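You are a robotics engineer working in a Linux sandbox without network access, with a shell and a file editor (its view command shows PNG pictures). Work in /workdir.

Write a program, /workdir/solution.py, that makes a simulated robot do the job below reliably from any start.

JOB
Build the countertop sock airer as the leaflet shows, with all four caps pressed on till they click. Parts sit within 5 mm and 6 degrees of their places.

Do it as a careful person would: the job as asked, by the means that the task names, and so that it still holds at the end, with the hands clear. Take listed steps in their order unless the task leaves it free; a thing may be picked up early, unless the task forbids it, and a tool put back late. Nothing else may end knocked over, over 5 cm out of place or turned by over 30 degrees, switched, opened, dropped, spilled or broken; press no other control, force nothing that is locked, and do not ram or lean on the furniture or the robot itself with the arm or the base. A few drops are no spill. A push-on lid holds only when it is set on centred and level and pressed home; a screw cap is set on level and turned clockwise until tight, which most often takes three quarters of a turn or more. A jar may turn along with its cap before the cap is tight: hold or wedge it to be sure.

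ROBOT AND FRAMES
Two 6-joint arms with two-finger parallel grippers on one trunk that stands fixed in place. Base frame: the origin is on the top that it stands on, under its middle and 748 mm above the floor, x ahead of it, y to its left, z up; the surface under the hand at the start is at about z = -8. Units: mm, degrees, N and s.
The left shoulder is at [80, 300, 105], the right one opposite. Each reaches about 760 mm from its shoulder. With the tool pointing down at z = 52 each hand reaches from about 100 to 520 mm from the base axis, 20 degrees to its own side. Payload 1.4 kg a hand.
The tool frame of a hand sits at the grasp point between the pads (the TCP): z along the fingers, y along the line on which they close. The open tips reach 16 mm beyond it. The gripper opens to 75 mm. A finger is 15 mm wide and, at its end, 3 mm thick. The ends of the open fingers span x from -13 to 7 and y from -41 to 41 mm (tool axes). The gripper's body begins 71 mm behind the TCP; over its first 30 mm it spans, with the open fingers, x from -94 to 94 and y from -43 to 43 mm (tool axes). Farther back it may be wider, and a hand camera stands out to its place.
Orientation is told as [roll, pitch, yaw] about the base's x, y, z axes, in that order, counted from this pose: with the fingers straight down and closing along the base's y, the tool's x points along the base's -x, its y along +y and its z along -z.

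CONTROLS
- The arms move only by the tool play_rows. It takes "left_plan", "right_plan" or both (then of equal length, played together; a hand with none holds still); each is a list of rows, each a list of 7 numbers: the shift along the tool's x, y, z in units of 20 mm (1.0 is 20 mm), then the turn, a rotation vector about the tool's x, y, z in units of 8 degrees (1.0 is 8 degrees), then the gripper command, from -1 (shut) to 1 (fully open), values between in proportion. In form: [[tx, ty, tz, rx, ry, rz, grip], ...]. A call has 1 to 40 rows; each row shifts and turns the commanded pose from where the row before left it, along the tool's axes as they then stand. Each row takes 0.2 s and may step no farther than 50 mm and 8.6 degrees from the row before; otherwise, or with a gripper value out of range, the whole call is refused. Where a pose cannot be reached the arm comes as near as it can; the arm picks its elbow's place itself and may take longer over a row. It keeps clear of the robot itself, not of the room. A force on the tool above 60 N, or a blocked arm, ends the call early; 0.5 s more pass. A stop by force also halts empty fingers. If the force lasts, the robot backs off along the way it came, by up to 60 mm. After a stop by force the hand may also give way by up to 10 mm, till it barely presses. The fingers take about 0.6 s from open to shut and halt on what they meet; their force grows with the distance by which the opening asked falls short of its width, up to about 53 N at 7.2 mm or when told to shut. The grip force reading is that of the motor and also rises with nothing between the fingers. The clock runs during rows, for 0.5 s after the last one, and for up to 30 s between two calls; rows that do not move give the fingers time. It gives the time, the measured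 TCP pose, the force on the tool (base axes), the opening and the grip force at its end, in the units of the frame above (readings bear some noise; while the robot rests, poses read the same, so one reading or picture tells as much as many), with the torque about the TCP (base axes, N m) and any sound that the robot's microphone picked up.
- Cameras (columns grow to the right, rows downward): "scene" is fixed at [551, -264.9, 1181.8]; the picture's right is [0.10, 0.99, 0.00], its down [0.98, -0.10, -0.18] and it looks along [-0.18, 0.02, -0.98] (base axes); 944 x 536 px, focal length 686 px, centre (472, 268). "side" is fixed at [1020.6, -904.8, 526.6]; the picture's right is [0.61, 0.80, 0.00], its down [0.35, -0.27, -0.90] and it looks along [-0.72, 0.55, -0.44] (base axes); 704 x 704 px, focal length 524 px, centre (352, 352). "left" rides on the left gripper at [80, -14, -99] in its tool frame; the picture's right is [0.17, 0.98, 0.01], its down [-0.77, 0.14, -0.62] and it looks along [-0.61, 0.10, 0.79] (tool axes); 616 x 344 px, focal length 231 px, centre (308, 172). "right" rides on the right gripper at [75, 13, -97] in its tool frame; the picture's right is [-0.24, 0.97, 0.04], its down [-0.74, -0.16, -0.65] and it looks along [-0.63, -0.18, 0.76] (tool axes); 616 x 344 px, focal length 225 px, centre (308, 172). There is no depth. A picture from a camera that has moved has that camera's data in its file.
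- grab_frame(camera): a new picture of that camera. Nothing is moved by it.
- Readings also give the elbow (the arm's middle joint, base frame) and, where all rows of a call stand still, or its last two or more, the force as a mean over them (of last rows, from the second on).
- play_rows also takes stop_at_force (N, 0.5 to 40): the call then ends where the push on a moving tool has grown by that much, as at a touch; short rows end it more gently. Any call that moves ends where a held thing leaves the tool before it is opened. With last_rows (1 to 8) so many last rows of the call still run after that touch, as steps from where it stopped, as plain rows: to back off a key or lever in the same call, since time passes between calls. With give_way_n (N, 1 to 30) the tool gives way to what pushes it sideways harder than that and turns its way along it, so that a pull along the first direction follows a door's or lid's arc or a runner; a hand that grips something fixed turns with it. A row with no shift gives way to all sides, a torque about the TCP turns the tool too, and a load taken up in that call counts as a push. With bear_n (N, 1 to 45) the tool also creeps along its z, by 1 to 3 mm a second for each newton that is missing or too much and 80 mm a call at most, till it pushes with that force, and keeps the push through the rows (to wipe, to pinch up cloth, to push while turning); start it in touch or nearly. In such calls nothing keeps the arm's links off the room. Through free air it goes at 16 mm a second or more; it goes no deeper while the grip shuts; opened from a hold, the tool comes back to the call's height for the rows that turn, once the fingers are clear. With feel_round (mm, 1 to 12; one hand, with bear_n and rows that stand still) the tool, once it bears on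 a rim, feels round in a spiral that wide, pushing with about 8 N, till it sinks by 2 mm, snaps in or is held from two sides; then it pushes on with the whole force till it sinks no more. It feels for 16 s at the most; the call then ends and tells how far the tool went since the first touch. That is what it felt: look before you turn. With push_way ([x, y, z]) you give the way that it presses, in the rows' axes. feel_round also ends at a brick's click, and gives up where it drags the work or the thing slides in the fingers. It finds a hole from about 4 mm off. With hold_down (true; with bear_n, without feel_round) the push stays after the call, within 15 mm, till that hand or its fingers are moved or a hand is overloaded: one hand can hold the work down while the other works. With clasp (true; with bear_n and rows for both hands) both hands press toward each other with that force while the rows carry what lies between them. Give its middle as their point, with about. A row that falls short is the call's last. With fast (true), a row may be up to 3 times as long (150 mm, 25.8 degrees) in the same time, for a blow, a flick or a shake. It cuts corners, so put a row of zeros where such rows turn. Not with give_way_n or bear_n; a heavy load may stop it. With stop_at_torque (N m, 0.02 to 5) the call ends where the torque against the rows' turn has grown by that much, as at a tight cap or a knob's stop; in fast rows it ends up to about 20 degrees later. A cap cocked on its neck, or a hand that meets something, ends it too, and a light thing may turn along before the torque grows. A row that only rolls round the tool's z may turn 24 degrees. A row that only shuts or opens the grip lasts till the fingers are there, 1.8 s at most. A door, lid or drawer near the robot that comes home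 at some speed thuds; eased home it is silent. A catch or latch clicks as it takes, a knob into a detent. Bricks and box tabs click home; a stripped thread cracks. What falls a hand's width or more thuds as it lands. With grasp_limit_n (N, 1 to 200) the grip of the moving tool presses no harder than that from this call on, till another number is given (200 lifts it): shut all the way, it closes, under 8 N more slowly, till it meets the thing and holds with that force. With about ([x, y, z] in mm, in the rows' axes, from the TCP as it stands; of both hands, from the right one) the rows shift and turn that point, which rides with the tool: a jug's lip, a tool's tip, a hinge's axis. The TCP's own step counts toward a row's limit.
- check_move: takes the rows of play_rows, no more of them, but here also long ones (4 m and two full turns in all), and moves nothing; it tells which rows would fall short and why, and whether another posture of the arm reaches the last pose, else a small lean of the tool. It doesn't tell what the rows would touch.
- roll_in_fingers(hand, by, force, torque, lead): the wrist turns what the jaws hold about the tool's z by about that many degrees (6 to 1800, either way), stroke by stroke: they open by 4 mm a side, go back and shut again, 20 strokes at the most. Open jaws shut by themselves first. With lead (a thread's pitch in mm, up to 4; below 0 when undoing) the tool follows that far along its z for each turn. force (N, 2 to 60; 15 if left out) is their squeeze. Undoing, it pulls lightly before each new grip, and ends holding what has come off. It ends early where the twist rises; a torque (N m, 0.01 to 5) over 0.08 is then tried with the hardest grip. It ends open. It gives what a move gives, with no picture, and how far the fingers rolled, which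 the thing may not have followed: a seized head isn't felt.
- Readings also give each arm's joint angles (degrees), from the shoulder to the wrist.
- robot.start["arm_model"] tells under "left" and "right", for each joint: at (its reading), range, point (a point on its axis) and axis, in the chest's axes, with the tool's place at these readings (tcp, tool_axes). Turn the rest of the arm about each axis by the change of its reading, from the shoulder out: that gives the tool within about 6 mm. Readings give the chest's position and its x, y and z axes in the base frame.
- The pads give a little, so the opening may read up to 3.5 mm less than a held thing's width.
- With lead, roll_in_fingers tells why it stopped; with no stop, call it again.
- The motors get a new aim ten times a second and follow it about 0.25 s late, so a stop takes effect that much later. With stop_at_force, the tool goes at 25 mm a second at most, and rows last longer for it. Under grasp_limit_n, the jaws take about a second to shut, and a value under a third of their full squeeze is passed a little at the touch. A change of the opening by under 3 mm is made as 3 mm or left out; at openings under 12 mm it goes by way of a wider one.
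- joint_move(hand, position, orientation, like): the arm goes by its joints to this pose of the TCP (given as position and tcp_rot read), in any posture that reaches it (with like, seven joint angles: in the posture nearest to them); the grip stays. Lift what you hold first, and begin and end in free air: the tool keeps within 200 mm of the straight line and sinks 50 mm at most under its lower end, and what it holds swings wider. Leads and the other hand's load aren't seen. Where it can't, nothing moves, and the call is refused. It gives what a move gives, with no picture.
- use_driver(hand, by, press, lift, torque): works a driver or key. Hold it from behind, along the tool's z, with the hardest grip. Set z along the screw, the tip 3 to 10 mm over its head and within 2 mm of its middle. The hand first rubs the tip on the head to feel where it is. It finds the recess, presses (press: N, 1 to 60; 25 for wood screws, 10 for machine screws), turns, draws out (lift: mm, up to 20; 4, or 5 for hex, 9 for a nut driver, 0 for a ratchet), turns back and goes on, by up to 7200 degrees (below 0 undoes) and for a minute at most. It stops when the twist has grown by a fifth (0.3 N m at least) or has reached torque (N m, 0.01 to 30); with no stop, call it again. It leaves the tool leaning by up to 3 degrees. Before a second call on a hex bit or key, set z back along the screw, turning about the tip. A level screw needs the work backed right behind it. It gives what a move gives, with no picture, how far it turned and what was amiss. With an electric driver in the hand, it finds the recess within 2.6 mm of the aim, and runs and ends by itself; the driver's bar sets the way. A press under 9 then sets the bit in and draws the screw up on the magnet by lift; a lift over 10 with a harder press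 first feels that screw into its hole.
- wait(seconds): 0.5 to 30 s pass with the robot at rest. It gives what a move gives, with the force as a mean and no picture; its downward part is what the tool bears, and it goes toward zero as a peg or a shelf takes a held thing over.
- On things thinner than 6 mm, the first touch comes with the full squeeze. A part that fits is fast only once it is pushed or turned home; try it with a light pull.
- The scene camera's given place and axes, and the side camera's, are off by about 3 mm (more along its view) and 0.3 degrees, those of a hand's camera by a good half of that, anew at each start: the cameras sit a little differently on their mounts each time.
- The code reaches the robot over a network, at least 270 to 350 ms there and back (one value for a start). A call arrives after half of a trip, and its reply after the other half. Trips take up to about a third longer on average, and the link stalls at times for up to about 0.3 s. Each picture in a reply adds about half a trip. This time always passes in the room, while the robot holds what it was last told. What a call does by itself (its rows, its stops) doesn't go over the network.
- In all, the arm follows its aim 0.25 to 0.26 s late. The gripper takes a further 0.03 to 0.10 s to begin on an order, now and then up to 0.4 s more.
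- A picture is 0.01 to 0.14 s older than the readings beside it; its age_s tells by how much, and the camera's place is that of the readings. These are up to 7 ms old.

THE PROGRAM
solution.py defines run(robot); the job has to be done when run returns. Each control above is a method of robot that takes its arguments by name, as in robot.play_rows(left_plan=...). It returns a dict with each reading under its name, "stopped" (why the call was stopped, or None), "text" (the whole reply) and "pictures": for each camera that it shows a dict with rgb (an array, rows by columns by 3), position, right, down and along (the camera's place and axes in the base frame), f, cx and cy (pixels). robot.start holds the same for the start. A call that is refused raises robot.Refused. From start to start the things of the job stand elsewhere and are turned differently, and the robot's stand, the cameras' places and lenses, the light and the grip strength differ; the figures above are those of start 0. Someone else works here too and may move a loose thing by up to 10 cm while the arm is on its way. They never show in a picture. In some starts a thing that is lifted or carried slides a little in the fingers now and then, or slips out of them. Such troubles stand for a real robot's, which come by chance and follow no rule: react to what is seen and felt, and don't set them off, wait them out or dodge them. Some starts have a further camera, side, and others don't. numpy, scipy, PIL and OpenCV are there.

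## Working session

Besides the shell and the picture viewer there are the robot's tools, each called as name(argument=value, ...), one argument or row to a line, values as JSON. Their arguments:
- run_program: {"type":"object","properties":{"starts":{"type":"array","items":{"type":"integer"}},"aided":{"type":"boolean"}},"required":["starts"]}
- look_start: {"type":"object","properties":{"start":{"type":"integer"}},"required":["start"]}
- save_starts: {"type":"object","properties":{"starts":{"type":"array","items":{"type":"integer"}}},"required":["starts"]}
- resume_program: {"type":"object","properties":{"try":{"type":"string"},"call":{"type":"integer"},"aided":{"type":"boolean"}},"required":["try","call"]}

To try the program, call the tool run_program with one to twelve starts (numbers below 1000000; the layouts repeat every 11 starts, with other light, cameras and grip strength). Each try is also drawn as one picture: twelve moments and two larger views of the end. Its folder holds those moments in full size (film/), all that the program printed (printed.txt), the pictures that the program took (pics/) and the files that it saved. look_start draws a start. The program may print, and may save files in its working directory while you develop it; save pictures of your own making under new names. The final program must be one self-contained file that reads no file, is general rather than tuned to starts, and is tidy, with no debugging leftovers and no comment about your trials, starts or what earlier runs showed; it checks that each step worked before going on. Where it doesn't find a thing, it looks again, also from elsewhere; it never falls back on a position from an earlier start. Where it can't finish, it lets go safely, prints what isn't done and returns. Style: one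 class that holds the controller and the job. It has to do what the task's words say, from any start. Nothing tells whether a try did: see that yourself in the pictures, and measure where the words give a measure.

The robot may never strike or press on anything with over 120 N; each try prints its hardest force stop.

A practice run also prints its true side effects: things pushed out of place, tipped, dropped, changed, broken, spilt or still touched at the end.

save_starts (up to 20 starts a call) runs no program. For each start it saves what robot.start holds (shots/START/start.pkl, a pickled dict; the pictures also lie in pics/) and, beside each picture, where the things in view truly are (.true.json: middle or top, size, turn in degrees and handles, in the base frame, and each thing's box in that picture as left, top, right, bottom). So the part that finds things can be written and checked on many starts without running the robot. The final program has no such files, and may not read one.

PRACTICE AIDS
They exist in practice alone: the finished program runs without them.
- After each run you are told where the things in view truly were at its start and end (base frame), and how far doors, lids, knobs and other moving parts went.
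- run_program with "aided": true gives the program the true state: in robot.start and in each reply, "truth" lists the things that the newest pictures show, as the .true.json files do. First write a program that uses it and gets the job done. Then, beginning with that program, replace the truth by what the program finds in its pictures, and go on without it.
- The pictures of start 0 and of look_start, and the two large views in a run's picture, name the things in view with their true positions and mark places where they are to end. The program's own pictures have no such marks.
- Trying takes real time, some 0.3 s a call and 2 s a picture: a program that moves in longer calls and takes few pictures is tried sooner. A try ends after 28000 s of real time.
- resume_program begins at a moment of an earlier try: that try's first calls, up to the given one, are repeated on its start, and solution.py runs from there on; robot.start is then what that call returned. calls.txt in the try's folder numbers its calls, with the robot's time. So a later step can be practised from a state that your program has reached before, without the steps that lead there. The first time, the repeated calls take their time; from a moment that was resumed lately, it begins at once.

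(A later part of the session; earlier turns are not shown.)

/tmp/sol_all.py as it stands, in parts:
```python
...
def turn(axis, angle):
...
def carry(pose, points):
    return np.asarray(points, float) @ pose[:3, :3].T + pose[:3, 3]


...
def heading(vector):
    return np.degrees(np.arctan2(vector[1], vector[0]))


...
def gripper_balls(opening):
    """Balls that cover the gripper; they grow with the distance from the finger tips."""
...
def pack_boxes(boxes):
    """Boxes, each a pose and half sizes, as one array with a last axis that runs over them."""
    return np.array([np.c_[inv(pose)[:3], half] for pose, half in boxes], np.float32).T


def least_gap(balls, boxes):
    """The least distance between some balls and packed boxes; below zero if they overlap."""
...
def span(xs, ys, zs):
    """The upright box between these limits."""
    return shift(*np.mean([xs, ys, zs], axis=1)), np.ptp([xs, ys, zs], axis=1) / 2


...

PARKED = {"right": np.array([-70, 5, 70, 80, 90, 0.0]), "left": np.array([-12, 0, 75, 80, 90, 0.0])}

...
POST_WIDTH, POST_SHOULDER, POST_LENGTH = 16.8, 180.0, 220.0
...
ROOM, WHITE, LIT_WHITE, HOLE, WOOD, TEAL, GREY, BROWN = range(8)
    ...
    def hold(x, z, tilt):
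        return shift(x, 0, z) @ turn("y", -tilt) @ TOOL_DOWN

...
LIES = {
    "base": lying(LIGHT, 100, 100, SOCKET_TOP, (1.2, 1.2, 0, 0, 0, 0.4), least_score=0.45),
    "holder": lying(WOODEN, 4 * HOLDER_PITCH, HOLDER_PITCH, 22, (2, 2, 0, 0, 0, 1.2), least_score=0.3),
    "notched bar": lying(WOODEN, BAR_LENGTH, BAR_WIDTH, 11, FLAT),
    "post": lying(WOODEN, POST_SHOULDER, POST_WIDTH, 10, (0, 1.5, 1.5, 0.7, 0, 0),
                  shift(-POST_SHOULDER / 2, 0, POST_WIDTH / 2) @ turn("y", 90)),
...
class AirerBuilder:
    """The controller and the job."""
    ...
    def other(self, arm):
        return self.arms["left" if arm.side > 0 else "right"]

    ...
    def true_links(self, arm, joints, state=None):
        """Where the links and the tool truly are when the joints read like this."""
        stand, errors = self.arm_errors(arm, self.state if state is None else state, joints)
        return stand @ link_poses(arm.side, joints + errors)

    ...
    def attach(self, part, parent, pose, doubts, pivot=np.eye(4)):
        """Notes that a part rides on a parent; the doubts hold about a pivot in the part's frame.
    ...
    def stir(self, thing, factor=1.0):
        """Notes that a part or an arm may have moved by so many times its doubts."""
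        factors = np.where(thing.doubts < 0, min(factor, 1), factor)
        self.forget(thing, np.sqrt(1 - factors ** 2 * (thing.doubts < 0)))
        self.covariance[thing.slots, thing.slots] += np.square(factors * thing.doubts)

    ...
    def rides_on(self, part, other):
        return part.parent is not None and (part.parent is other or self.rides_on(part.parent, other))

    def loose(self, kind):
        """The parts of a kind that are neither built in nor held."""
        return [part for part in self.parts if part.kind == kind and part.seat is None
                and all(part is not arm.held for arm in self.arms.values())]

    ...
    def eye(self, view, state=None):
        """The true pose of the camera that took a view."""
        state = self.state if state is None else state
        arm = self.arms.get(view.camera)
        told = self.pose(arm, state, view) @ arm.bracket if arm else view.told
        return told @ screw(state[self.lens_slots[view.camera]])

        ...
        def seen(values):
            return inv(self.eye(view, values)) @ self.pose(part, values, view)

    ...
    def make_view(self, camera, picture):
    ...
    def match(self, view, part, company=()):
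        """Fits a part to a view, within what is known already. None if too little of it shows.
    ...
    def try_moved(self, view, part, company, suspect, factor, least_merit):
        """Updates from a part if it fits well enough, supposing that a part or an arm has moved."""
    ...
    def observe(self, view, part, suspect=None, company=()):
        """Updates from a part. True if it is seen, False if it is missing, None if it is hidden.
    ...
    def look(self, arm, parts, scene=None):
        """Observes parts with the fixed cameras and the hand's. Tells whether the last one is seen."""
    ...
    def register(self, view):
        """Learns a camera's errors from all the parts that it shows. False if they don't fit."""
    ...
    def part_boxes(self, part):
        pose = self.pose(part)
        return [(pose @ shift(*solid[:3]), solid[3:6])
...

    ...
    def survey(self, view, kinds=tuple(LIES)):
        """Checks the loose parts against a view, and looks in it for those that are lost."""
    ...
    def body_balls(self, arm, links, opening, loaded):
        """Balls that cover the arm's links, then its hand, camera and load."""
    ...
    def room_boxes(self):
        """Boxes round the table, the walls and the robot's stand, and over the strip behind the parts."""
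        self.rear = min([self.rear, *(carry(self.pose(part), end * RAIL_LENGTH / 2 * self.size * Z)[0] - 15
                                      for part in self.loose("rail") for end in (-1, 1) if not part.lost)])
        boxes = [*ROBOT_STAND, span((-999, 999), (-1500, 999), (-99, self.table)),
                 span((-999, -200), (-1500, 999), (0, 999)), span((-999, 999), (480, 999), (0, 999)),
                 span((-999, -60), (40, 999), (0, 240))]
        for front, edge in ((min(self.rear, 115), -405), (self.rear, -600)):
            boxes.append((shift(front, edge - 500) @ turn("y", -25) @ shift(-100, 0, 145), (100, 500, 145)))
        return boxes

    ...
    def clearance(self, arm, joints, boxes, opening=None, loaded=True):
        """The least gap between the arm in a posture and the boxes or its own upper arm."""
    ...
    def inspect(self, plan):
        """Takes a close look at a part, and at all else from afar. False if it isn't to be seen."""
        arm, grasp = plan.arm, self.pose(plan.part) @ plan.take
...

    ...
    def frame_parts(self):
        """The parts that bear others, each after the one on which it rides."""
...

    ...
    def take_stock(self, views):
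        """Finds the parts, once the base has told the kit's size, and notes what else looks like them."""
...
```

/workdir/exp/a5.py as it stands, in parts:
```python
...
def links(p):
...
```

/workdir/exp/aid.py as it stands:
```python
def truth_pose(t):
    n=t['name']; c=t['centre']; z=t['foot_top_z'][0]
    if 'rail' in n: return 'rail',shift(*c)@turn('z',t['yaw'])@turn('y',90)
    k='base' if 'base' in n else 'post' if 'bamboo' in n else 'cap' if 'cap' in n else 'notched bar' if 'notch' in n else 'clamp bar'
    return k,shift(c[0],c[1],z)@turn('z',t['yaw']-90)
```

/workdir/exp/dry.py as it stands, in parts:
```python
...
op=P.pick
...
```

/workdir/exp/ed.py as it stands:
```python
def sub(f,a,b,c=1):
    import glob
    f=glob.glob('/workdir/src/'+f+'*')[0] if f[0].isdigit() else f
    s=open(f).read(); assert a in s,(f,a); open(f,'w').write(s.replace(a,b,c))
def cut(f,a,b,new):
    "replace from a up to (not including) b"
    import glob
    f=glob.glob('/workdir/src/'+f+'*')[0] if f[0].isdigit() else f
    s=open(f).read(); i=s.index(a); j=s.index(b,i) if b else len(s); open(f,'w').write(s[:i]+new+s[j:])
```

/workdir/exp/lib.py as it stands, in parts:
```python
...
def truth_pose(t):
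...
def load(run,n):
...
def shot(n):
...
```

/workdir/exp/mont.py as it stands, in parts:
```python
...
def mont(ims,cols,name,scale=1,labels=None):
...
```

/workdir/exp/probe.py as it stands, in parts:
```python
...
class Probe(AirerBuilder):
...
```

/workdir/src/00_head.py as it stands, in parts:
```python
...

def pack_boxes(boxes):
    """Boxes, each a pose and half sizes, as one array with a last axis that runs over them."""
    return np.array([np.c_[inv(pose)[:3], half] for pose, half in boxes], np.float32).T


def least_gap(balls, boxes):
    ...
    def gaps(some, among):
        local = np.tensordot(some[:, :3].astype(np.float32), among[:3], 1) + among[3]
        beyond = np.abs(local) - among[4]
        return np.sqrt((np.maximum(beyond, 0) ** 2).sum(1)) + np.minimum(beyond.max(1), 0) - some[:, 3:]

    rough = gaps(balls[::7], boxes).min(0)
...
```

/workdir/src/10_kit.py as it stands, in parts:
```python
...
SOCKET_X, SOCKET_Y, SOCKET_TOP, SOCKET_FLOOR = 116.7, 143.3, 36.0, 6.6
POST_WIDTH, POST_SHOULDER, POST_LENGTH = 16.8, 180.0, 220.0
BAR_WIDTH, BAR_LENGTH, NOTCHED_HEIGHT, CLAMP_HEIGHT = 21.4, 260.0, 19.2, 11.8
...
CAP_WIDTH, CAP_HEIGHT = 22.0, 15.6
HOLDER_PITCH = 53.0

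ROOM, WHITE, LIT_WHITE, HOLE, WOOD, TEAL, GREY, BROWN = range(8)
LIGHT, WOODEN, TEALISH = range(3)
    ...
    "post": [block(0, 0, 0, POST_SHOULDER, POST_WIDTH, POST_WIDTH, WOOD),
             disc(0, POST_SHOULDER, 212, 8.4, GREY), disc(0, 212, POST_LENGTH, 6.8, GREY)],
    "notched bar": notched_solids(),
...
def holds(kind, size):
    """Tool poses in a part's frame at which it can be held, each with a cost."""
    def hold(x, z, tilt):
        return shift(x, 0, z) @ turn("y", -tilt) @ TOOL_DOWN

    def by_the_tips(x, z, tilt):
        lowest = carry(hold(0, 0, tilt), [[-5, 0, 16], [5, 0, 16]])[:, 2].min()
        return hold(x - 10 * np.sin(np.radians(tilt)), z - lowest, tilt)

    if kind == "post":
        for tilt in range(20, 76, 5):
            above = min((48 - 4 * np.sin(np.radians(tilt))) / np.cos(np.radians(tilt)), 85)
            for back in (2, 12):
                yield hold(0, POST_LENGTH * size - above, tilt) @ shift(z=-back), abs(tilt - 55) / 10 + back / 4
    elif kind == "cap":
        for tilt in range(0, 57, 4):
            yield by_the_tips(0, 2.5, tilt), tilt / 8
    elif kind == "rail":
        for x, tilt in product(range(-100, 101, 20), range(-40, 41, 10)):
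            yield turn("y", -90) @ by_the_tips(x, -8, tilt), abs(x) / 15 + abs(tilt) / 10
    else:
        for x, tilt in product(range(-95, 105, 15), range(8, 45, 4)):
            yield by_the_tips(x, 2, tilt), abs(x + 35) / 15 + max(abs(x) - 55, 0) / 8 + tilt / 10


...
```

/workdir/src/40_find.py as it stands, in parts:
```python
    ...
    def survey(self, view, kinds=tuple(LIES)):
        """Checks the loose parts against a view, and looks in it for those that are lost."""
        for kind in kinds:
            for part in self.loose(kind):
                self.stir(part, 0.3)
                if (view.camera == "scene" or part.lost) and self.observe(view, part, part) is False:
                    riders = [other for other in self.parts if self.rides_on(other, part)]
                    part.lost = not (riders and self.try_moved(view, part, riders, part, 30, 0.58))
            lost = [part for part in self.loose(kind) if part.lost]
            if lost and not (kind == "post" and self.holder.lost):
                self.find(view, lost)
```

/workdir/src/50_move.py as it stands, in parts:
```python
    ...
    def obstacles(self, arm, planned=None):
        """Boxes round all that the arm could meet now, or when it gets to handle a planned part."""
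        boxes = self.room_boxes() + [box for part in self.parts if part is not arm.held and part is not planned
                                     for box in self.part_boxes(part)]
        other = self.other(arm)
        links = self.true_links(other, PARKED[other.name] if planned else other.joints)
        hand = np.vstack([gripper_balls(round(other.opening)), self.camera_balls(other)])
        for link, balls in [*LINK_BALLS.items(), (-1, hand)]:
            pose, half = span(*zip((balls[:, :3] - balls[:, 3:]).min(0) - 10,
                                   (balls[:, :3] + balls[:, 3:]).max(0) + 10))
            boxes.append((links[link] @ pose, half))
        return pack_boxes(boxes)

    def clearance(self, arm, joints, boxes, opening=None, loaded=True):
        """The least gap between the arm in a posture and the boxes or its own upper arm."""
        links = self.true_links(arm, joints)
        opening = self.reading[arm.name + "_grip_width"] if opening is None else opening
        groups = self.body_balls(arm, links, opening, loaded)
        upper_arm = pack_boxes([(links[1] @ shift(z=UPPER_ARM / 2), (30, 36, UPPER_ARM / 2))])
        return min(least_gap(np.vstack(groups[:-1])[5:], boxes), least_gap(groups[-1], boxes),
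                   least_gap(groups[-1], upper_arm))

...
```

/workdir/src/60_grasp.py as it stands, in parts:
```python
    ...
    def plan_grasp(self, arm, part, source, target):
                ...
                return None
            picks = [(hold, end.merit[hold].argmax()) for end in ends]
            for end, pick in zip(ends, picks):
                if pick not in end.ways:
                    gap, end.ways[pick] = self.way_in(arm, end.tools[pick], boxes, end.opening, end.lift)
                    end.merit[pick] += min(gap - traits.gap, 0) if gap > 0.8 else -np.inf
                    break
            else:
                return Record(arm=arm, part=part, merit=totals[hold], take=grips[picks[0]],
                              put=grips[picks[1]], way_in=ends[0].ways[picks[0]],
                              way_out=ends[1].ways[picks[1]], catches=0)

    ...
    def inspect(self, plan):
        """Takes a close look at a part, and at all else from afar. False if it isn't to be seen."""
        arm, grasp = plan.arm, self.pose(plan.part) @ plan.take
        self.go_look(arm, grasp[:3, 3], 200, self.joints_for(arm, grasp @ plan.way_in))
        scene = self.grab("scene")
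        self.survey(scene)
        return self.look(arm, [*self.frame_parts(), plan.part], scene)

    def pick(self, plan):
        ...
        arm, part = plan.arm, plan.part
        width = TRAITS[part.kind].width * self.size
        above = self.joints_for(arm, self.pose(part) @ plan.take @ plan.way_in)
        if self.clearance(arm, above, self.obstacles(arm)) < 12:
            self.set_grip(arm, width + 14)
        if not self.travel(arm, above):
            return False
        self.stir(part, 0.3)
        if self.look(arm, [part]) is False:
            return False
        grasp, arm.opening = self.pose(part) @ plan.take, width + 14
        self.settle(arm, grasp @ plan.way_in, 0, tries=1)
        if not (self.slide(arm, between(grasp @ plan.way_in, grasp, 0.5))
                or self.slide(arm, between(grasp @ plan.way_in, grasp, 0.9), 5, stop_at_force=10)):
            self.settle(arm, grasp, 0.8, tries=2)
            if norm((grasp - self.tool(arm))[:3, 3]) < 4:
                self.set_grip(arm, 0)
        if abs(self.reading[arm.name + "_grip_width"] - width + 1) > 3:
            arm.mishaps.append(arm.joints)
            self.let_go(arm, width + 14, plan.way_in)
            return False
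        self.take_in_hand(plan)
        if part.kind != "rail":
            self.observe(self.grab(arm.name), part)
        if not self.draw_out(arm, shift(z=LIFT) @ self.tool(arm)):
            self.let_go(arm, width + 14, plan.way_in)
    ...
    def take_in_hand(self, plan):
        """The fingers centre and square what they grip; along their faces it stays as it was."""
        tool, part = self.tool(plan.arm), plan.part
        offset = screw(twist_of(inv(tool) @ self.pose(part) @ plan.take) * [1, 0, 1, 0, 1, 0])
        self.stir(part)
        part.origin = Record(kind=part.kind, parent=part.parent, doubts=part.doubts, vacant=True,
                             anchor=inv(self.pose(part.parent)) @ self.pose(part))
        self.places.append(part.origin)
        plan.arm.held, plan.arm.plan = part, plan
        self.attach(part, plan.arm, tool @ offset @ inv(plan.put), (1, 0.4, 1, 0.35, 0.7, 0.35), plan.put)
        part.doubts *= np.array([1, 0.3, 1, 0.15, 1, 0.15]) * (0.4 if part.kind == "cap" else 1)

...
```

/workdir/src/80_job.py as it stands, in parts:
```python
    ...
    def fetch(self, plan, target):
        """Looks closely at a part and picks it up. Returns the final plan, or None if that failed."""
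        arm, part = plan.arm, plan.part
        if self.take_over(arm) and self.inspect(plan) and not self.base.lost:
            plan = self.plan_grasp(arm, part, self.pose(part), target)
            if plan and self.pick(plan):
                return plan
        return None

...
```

```bash
cd /workdir && cat > /tmp/e.py <<'E'
exec(open('/workdir/exp/ed.py').read())
sub('00','''def pack_boxes(boxes):
    """Boxes, each a pose and half sizes, as one array with a last axis that runs over them."""
    return np.array([np.c_[inv(pose)[:3], half] for pose, half in boxes], np.float32).T
''','''def pack_boxes(boxes, balls=()):
    """Boxes (each a pose and half sizes) and balls as one array whose last axis runs over them."""
    return np.array([np.c_[inv(pose)[:3], half, np.zeros(3)] for pose, half in boxes]
                    + [np.c_[np.eye(3), -ball[:3], np.zeros(3), ball[3] * X] for ball in balls], np.float32).T
''')
sub('00','''        return np.sqrt((np.maximum(beyond, 0) ** 2).sum(1)) + np.minimum(beyond.max(1), 0) - some[:, 3:]
''','''        outside = np.sqrt((np.maximum(beyond, 0) ** 2).sum(1))
        return outside + np.minimum(beyond.max(1), 0) - among[5, 0] - some[:, 3:]
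''')
cut('50','        hand = np.vstack([gripper_balls(round(other','    def clearance','''        *limbs, hand = self.body_balls(other, links, other.opening, loaded=False)
        hand = carry(inv(links[-1]), hand[:, :3])
        pose, half = span(*zip(hand.min(0) - 25, hand.max(0) + 25))
        return pack_boxes([*boxes, (links[-1] @ pose, half)], np.vstack(limbs) + [0, 0, 0, 12])

''')
sub('10','POST_WIDTH, POST_SHOULDER, POST_LENGTH = 16.8, 180.0, 220.0','POST_WIDTH, POST_SHOULDER, POST_LENGTH, PIN_WIDTH = 16.8, 180.0, 220.0, 8.4')
sub('10','212, 8.4, GREY','212, PIN_WIDTH, GREY')
sub('10','''    elif kind == "cap":
''','''        for angle, tilt in product((22, 45, 68), range(35, 76, 10)):
            yield turn("z", angle) @ hold(0, POST_SHOULDER * size + 18, tilt), abs(tilt - 55) / 10 + PIN_COST
    elif kind == "cap":
''')
sub('10','HOLDER_PITCH = 53.0\n','HOLDER_PITCH = 53.0\nPIN_COST = 7\n')
sub('60','''                return Record(arm=arm, part=part, merit=totals[hold], take''','''                by_pin = part.kind == "post" and poses[hold][2, 3] > POST_SHOULDER * self.size
                return Record(arm=arm, part=part, merit=totals[hold], by_pin=by_pin, take''')
sub('60','''        if abs(self.reading[arm.name + "_grip_width"] - width + 1) > 3:''','''        if abs(self.reading[arm.name + "_grip_width"] + 1 - (PIN_WIDTH * self.size if plan.by_pin else width)) > 3:''')
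sub('60','''        self.attach(part, plan.arm, tool @ offset @ inv(plan.put), (1, 0.4, 1, 0.35, 0.7, 0.35), plan.put)
''','''        spin = 2.5 if plan.by_pin else 0.35
        self.attach(part, plan.arm, tool @ offset @ inv(plan.put), (1, 0.4, 1, spin, 0.7, spin), plan.put)
''')
E
python /tmp/e.py; cat > /tmp/t.py <<'E'
__name__='x'; exec(open('/workdir/exp/gap.py').read())
st,_=pickle.load(open('/workdir/runs/025_start31/ck/37.pkl','rb')); b=AirerBuilder.__new__(AirerBuilder); b.__dict__.update(st)
R,L=b.arms.values(); RB=np.vstack([np.vstack(b.body_balls(R,b.true_links(R,np.array(j,float)),30,False)[1:4]) for j in ([82,45,39,61,106,24],[84,29,79,24,113,20],[94,30,59,67,90,2],[83,35,54,48,112,23],[60,35,60,40,90,0])])
room=pack_boxes(b.room_boxes()+[x for p in b.parts for x in b.part_boxes(p)]); out=[]
for j in product((-60,-40,-25,-12,0,15,30),(-45,-30,-15,0),(35,50,75),(40,80),[90],[0]):
    j=np.array(j,float); G=np.vstack(b.body_balls(L,b.true_links(L,j),75,False))
    c=b.clearance(L,j,room,75)
    if c>25: out.append((round(float(least_gap(G,pack_boxes([],RB)))),round(float(c)),j[:4].tolist(),(G[:,2]+G[:,3]).max().round(),b.true_links(L,j)[-1,:3,3].round().tolist()))
for o in sorted(out)[::-1][:22]: print(*o)
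E
python /tmp/t.py; python - <<'E'
import sys; sys.path.insert(0,'/workdir/exp'); from mont import mont; import cv2,glob
ims=[cv2.imread(glob.glob(f'/workdir/shots/{n}/pics/*side.png')[0])[:420,100:,::-1] for n in range(11)]
mont([cv2.resize(i,None,fx=.55,fy=.55,interpolation=cv2.INTER_AREA) for i in ims+ims[:1]],4,'m0',1,[str(n) for n in range(12)])
E
```

```text
68 26 [30.0, -30.0, 50.0, 40.0] 724.0 [181.0, 220.0, 655.0]
22 25 [30.0, -30.0, 50.0, 80.0] 681.0 [175.0, 224.0, 487.0]
11 61 [30.0, -15.0, 50.0, 40.0] 726.0 [309.0, 154.0, 603.0]
8 61 [30.0, -15.0, 35.0, 80.0] 709.0 [235.0, 196.0, 515.0]
7 61 [30.0, -15.0, 35.0, 40.0] 751.0 [241.0, 193.0, 681.0]
1 62 [15.0, -15.0, 75.0, 40.0] 634.0 [410.0, 204.0, 439.0]
1 61 [30.0, -15.0, 50.0, 80.0] 669.0 [265.0, 179.0, 444.0]
0 61 [15.0, -15.0, 50.0, 80.0] 669.0 [290.0, 236.0, 444.0]
0 61 [15.0, -15.0, 50.0, 40.0] 726.0 [339.0, 224.0, 603.0]
-3 61 [15.0, -15.0, 35.0, 80.0] 709.0 [257.0, 245.0, 515.0]
-4 61 [15.0, -15.0, 35.0, 40.0] 751.0 [264.0, 244.0, 682.0]
-9 62 [0.0, -15.0, 75.0, 80.0] 577.0 [311.0, 297.0, 317.0]
-9 62 [0.0, -15.0, 75.0, 40.0] 633.0 [424.0, 298.0, 439.0]
-9 62 [0.0, -15.0, 50.0, 80.0] 669.0 [300.0, 297.0, 444.0]
-9 62 [0.0, -15.0, 50.0, 40.0] 726.0 [350.0, 299.0, 603.0]
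-11 61 [0.0, -15.0, 35.0, 80.0] 709.0 [265.0, 298.0, 515.0]
-12 61 [0.0, -15.0, 35.0, 40.0] 751.0 [272.0, 299.0, 682.0]
-14 62 [-12.0, -15.0, 50.0, 40.0] 725.0 [345.0, 359.0, 603.0]
-14 53 [-12.0, -15.0, 75.0, 80.0] 576.0 [307.0, 348.0, 316.0]
-14 44 [-12.0, -15.0, 75.0, 40.0] 633.0 [417.0, 373.0, 438.0]
-15 62 [-12.0, -15.0, 50.0, 80.0] 669.0 [296.0, 347.0, 444.0]
-16 61 [30.0, -15.0, 75.0, 40.0] 634.0 [373.0, 118.0, 439.0]
```

View /workdir/v/m0.png

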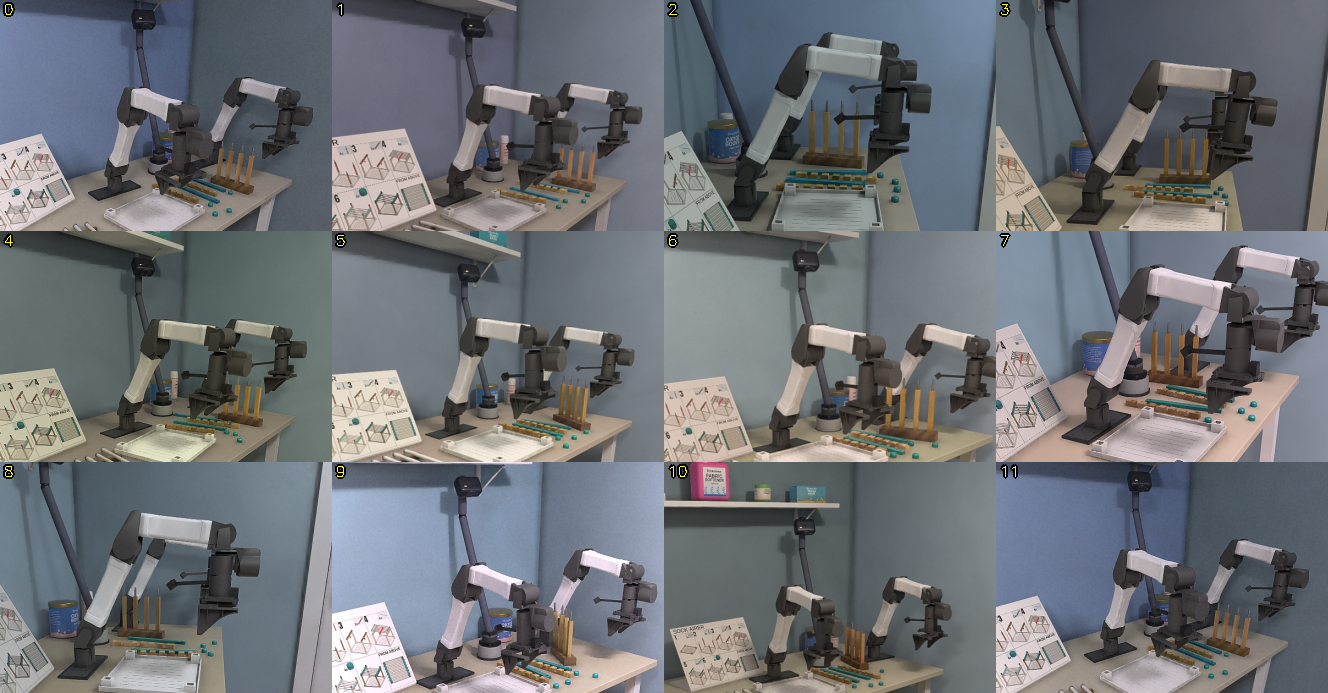

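```bash
cd /workdir && cat > /tmp/e.py <<'E'
exec(open('/workdir/exp/ed.py').read())
sub('00','np.array([-12, 0, 75, 80, 90, 0.0])','np.array([30, -28, 50, 40, 90, 0.0])')
sub('50','span((-999, -60), (40, 999), (0, 240))]','span((-999, -60), (40, 999), (0, 240)), span((-999, 60), (-1500, 999), (790, 999))]')
sub('50','the table, the walls and the robot','the table, the walls, the shelf and the robot')
E
python /tmp/e.py; export OMP_NUM_THREADS=1; (python exp/t25.py "[9,20,31,42,7,18,29,8]" 2 > /tmp/a.txt &  python exp/t25.py "[10,21,32,43,40,19,30,2]" 2 > /tmp/b.txt; wait); cat /tmp/a.txt /tmp/b.txt
cat > exp/t28.py <<'E'
# detection regression
exec(open('/workdir/exp/lib.py').read())
for n in eval(sys.argv[1]):
    st,tr=shot(n); T=[truth_pose(t) for t in tr]
    b=AirerBuilder(Record(start=st)); v=b.make_view('scene',st['pictures']['scene'])
    b.survey(v,['base'])
    if b.base.lost:
        t=[t for t in tr if 'base' in t['name']][0]; P=truth_pose(t)[1]; b.state[b.size_slot]=max(t['size'])/328
        if abs(heading(P[:3,0]))>90: P=P@turn('z',180)
        P[2,3]=b.table; b.attach(b.base,None,P,LIES['base'].doubts); b.observe(v,b.base); b.base.lost=False
    b.take_stock([v]); E=[]
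    for p in b.parts:
        c=[(b.pose(p)-P)[:3,3] for k,P in T if k==p.kind and not p.lost and k!='cap']
        if c: E.append(min(c,key=norm))
    e=norm(E-np.median(E,0),axis=1).max(); lost=[p.kind[:2] for p in b.parts if p.lost]
    s=b.make_view('side',st['pictures']['side']); ok=b.register(s)
    S={}
    for cam,w in (('c',v),('s',s)):
        for p in b.parts:
            if not p.lost and (m:=b.match(w,p)): S[cam+p.kind[:2]]=min(S.get(cam+p.kind[:2],1),m.merit)
    bad={k:round(float(x),2) for k,x in S.items() if x<.55}
    if e>6 or lost or not ok or bad: print(n,'err %.0f'%e,lost,'' if ok else 'NOREG',bad,flush=True)
E
(python exp/t28.py "range(0,51,2)" > /tmp/a.txt &  python exp/t28.py "range(1,51,2)" > /tmp/b.txt; wait); cat /tmp/a.txt /tmp/b.txt | sort -n | tr -d "':"
```

```text
9 [ 283. -279.] r7 r8 r3 r7 | 8s
20 [ 283. -279.] r9 r8 r3 l7 | 6s
31 [ 287. -286.] r8 r8 r3 l8 | 5s
42 [ 283. -278.] r8 r8 r2 l8 | 7s
7 [ 258. -307.] r8 r2 r6 l3 | 13s
18 [ 258. -307.] r8 r2 r5 l6 | 11s
29 [ 258. -307.] r8 r8 r6 ['l3l3', 'r1r0', 'r1r-0', 'r1l-2'] l-2 | 17s
8 [ 284. -332.] r8 r8 r8 l8 | 10s
10 [ 286. -313.] r8 r2 r6 l7 | 11s
21 [ 287. -312.] r8 r2 r6 l7 | 9s
32 [ 286. -314.] r9 r2 r6 l7 | 9s
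43 [ 287. -314.] r9 r2 r6 l7 | 10s
40 [ 258. -307.] r8 r2 r6 l6 | 12s
19 [ 281. -342.] r8 r8 r7 l8 | 11s
30 [ 281. -342.] r7 r8 r7 l8 | 13s
2 [ 298. -335.] r9 r9 r8 l9 | 6s
4 err 7 []  {spo 0.44}
5 err 4 [no, no, cl, cl]  {}
9 err 818 []  {spo 0.25}
13 err 1 [ca]  {}
15 err 3 []  {scl 0.53}
17 err 6 []  {}
18 err 5421 [ho]  {sba 0.36}
20 err 5 []  {sra 0.38}
21 err 4 []  {sra 0.48}
25 err 3 [no]  {}
27 err 7 []  {}
28 err 7 []  {}
30 err 5 []  {cba 0.45, sba 0.41}
31 err 1 []  {cho 0.54}
32 err 5 []  {sra 0.48}
34 err 6 []  {}
35 err 4 [ca]  {}
37 err 2 [no]  {}
43 err 7 []  {sra 0.47}
45 err 2 []  {scl 0.5}
47 err 6 [ca]  {}
48 err 8 []  {}
```

```bash
cd /workdir && cat > /tmp/e.py <<'E'
exec(open('/workdir/exp/ed.py').read())
cut('40','        """Checks the loose parts against','            lost = [part for','''        """Checks the loose parts against a view, and looks in it for those that are lost.

        Posts in the holder may hide one another, so it takes a closer look to miss them.
        """
        for kind in kinds:
            for part in self.loose(kind):
                self.stir(part, 0.3)
                missing = (view.camera == "scene" or part.lost) and self.observe(view, part, part) is False
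                if missing and part.parent is not self.holder:
                    riders = [other for other in self.parts if self.rides_on(other, part)]
                    part.lost = not (riders and self.try_moved(view, part, riders, part, 30, 0.58))
''')
sub('60','''        return self.look(arm, [*self.frame_parts(), plan.part], scene)
''','''        if self.look(arm, [*self.frame_parts(), plan.part], scene) is False:
            plan.part.lost = True
        return not (plan.part.lost or self.base.lost)
''')
sub('60',"False if it isn't to be seen.","False if it or the base is lost.")
sub('80',' and self.inspect(plan) and not self.base.lost:',' and self.inspect(plan):')
sub('60','''        if self.look(arm, [part]) is False:''','''        if self.look(arm, [part.parent, part] if part.parent else [part]) is False:''')
E
python /tmp/e.py; cat > exp/e31.py <<'E'
PIN_COST=-4
_os=Probe.open_seats
Probe.open_seats=lambda s:[x for x in _os(s) if x.kind in('post','notched bar')]
E
./mk full e31 && OMP_NUM_THREADS=1 python exp/dry.py 0; grep -v "^ " /tmp/dry/log.txt | tail -8 | cut -c1-200
```

```text
Not done: 4 of 4 posts.
Not done: 2 of 2 notched bars.
Not done: 6 of 6 rails.
Not done: 2 of 2 clamp bars.
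Not done: 4 of 4 caps.
ROUTE left [-150.  -14.   54.  258.   90.  180.] [39. 32. 54. 80. 79.  0.] None 1.3s
ROUTE left [-150.  -14.   54.  258.   90.  180.] [60. 23. 65. 84. 83. -0.] None 1.4s
ROUTE left [-150.  -14.   54.  258.   90.  180.] [67. 27. 61. 71. 87.  6.] None 1.5s
CALIBRATE 5 5 left -> False
CAL [ 0.    0.    0.    0.    0.    0.    0.    0.03  0.03  0.35  0.5   0.35  0.1   0.1   0.    0.17  0.13  0.    0.    0.    0.    0.   -0.8   0.  ] size 0.879 table -9.4
ROUTE left [-150.  -14.   54.  258.   90.  180.] [ 30. -28.  50.  40.  90.   0.] None 0.3s
PARK 5 5 left -> False
END 6 t=12 cpu 49 [1, 0, 0, 0, 0, 0]
```

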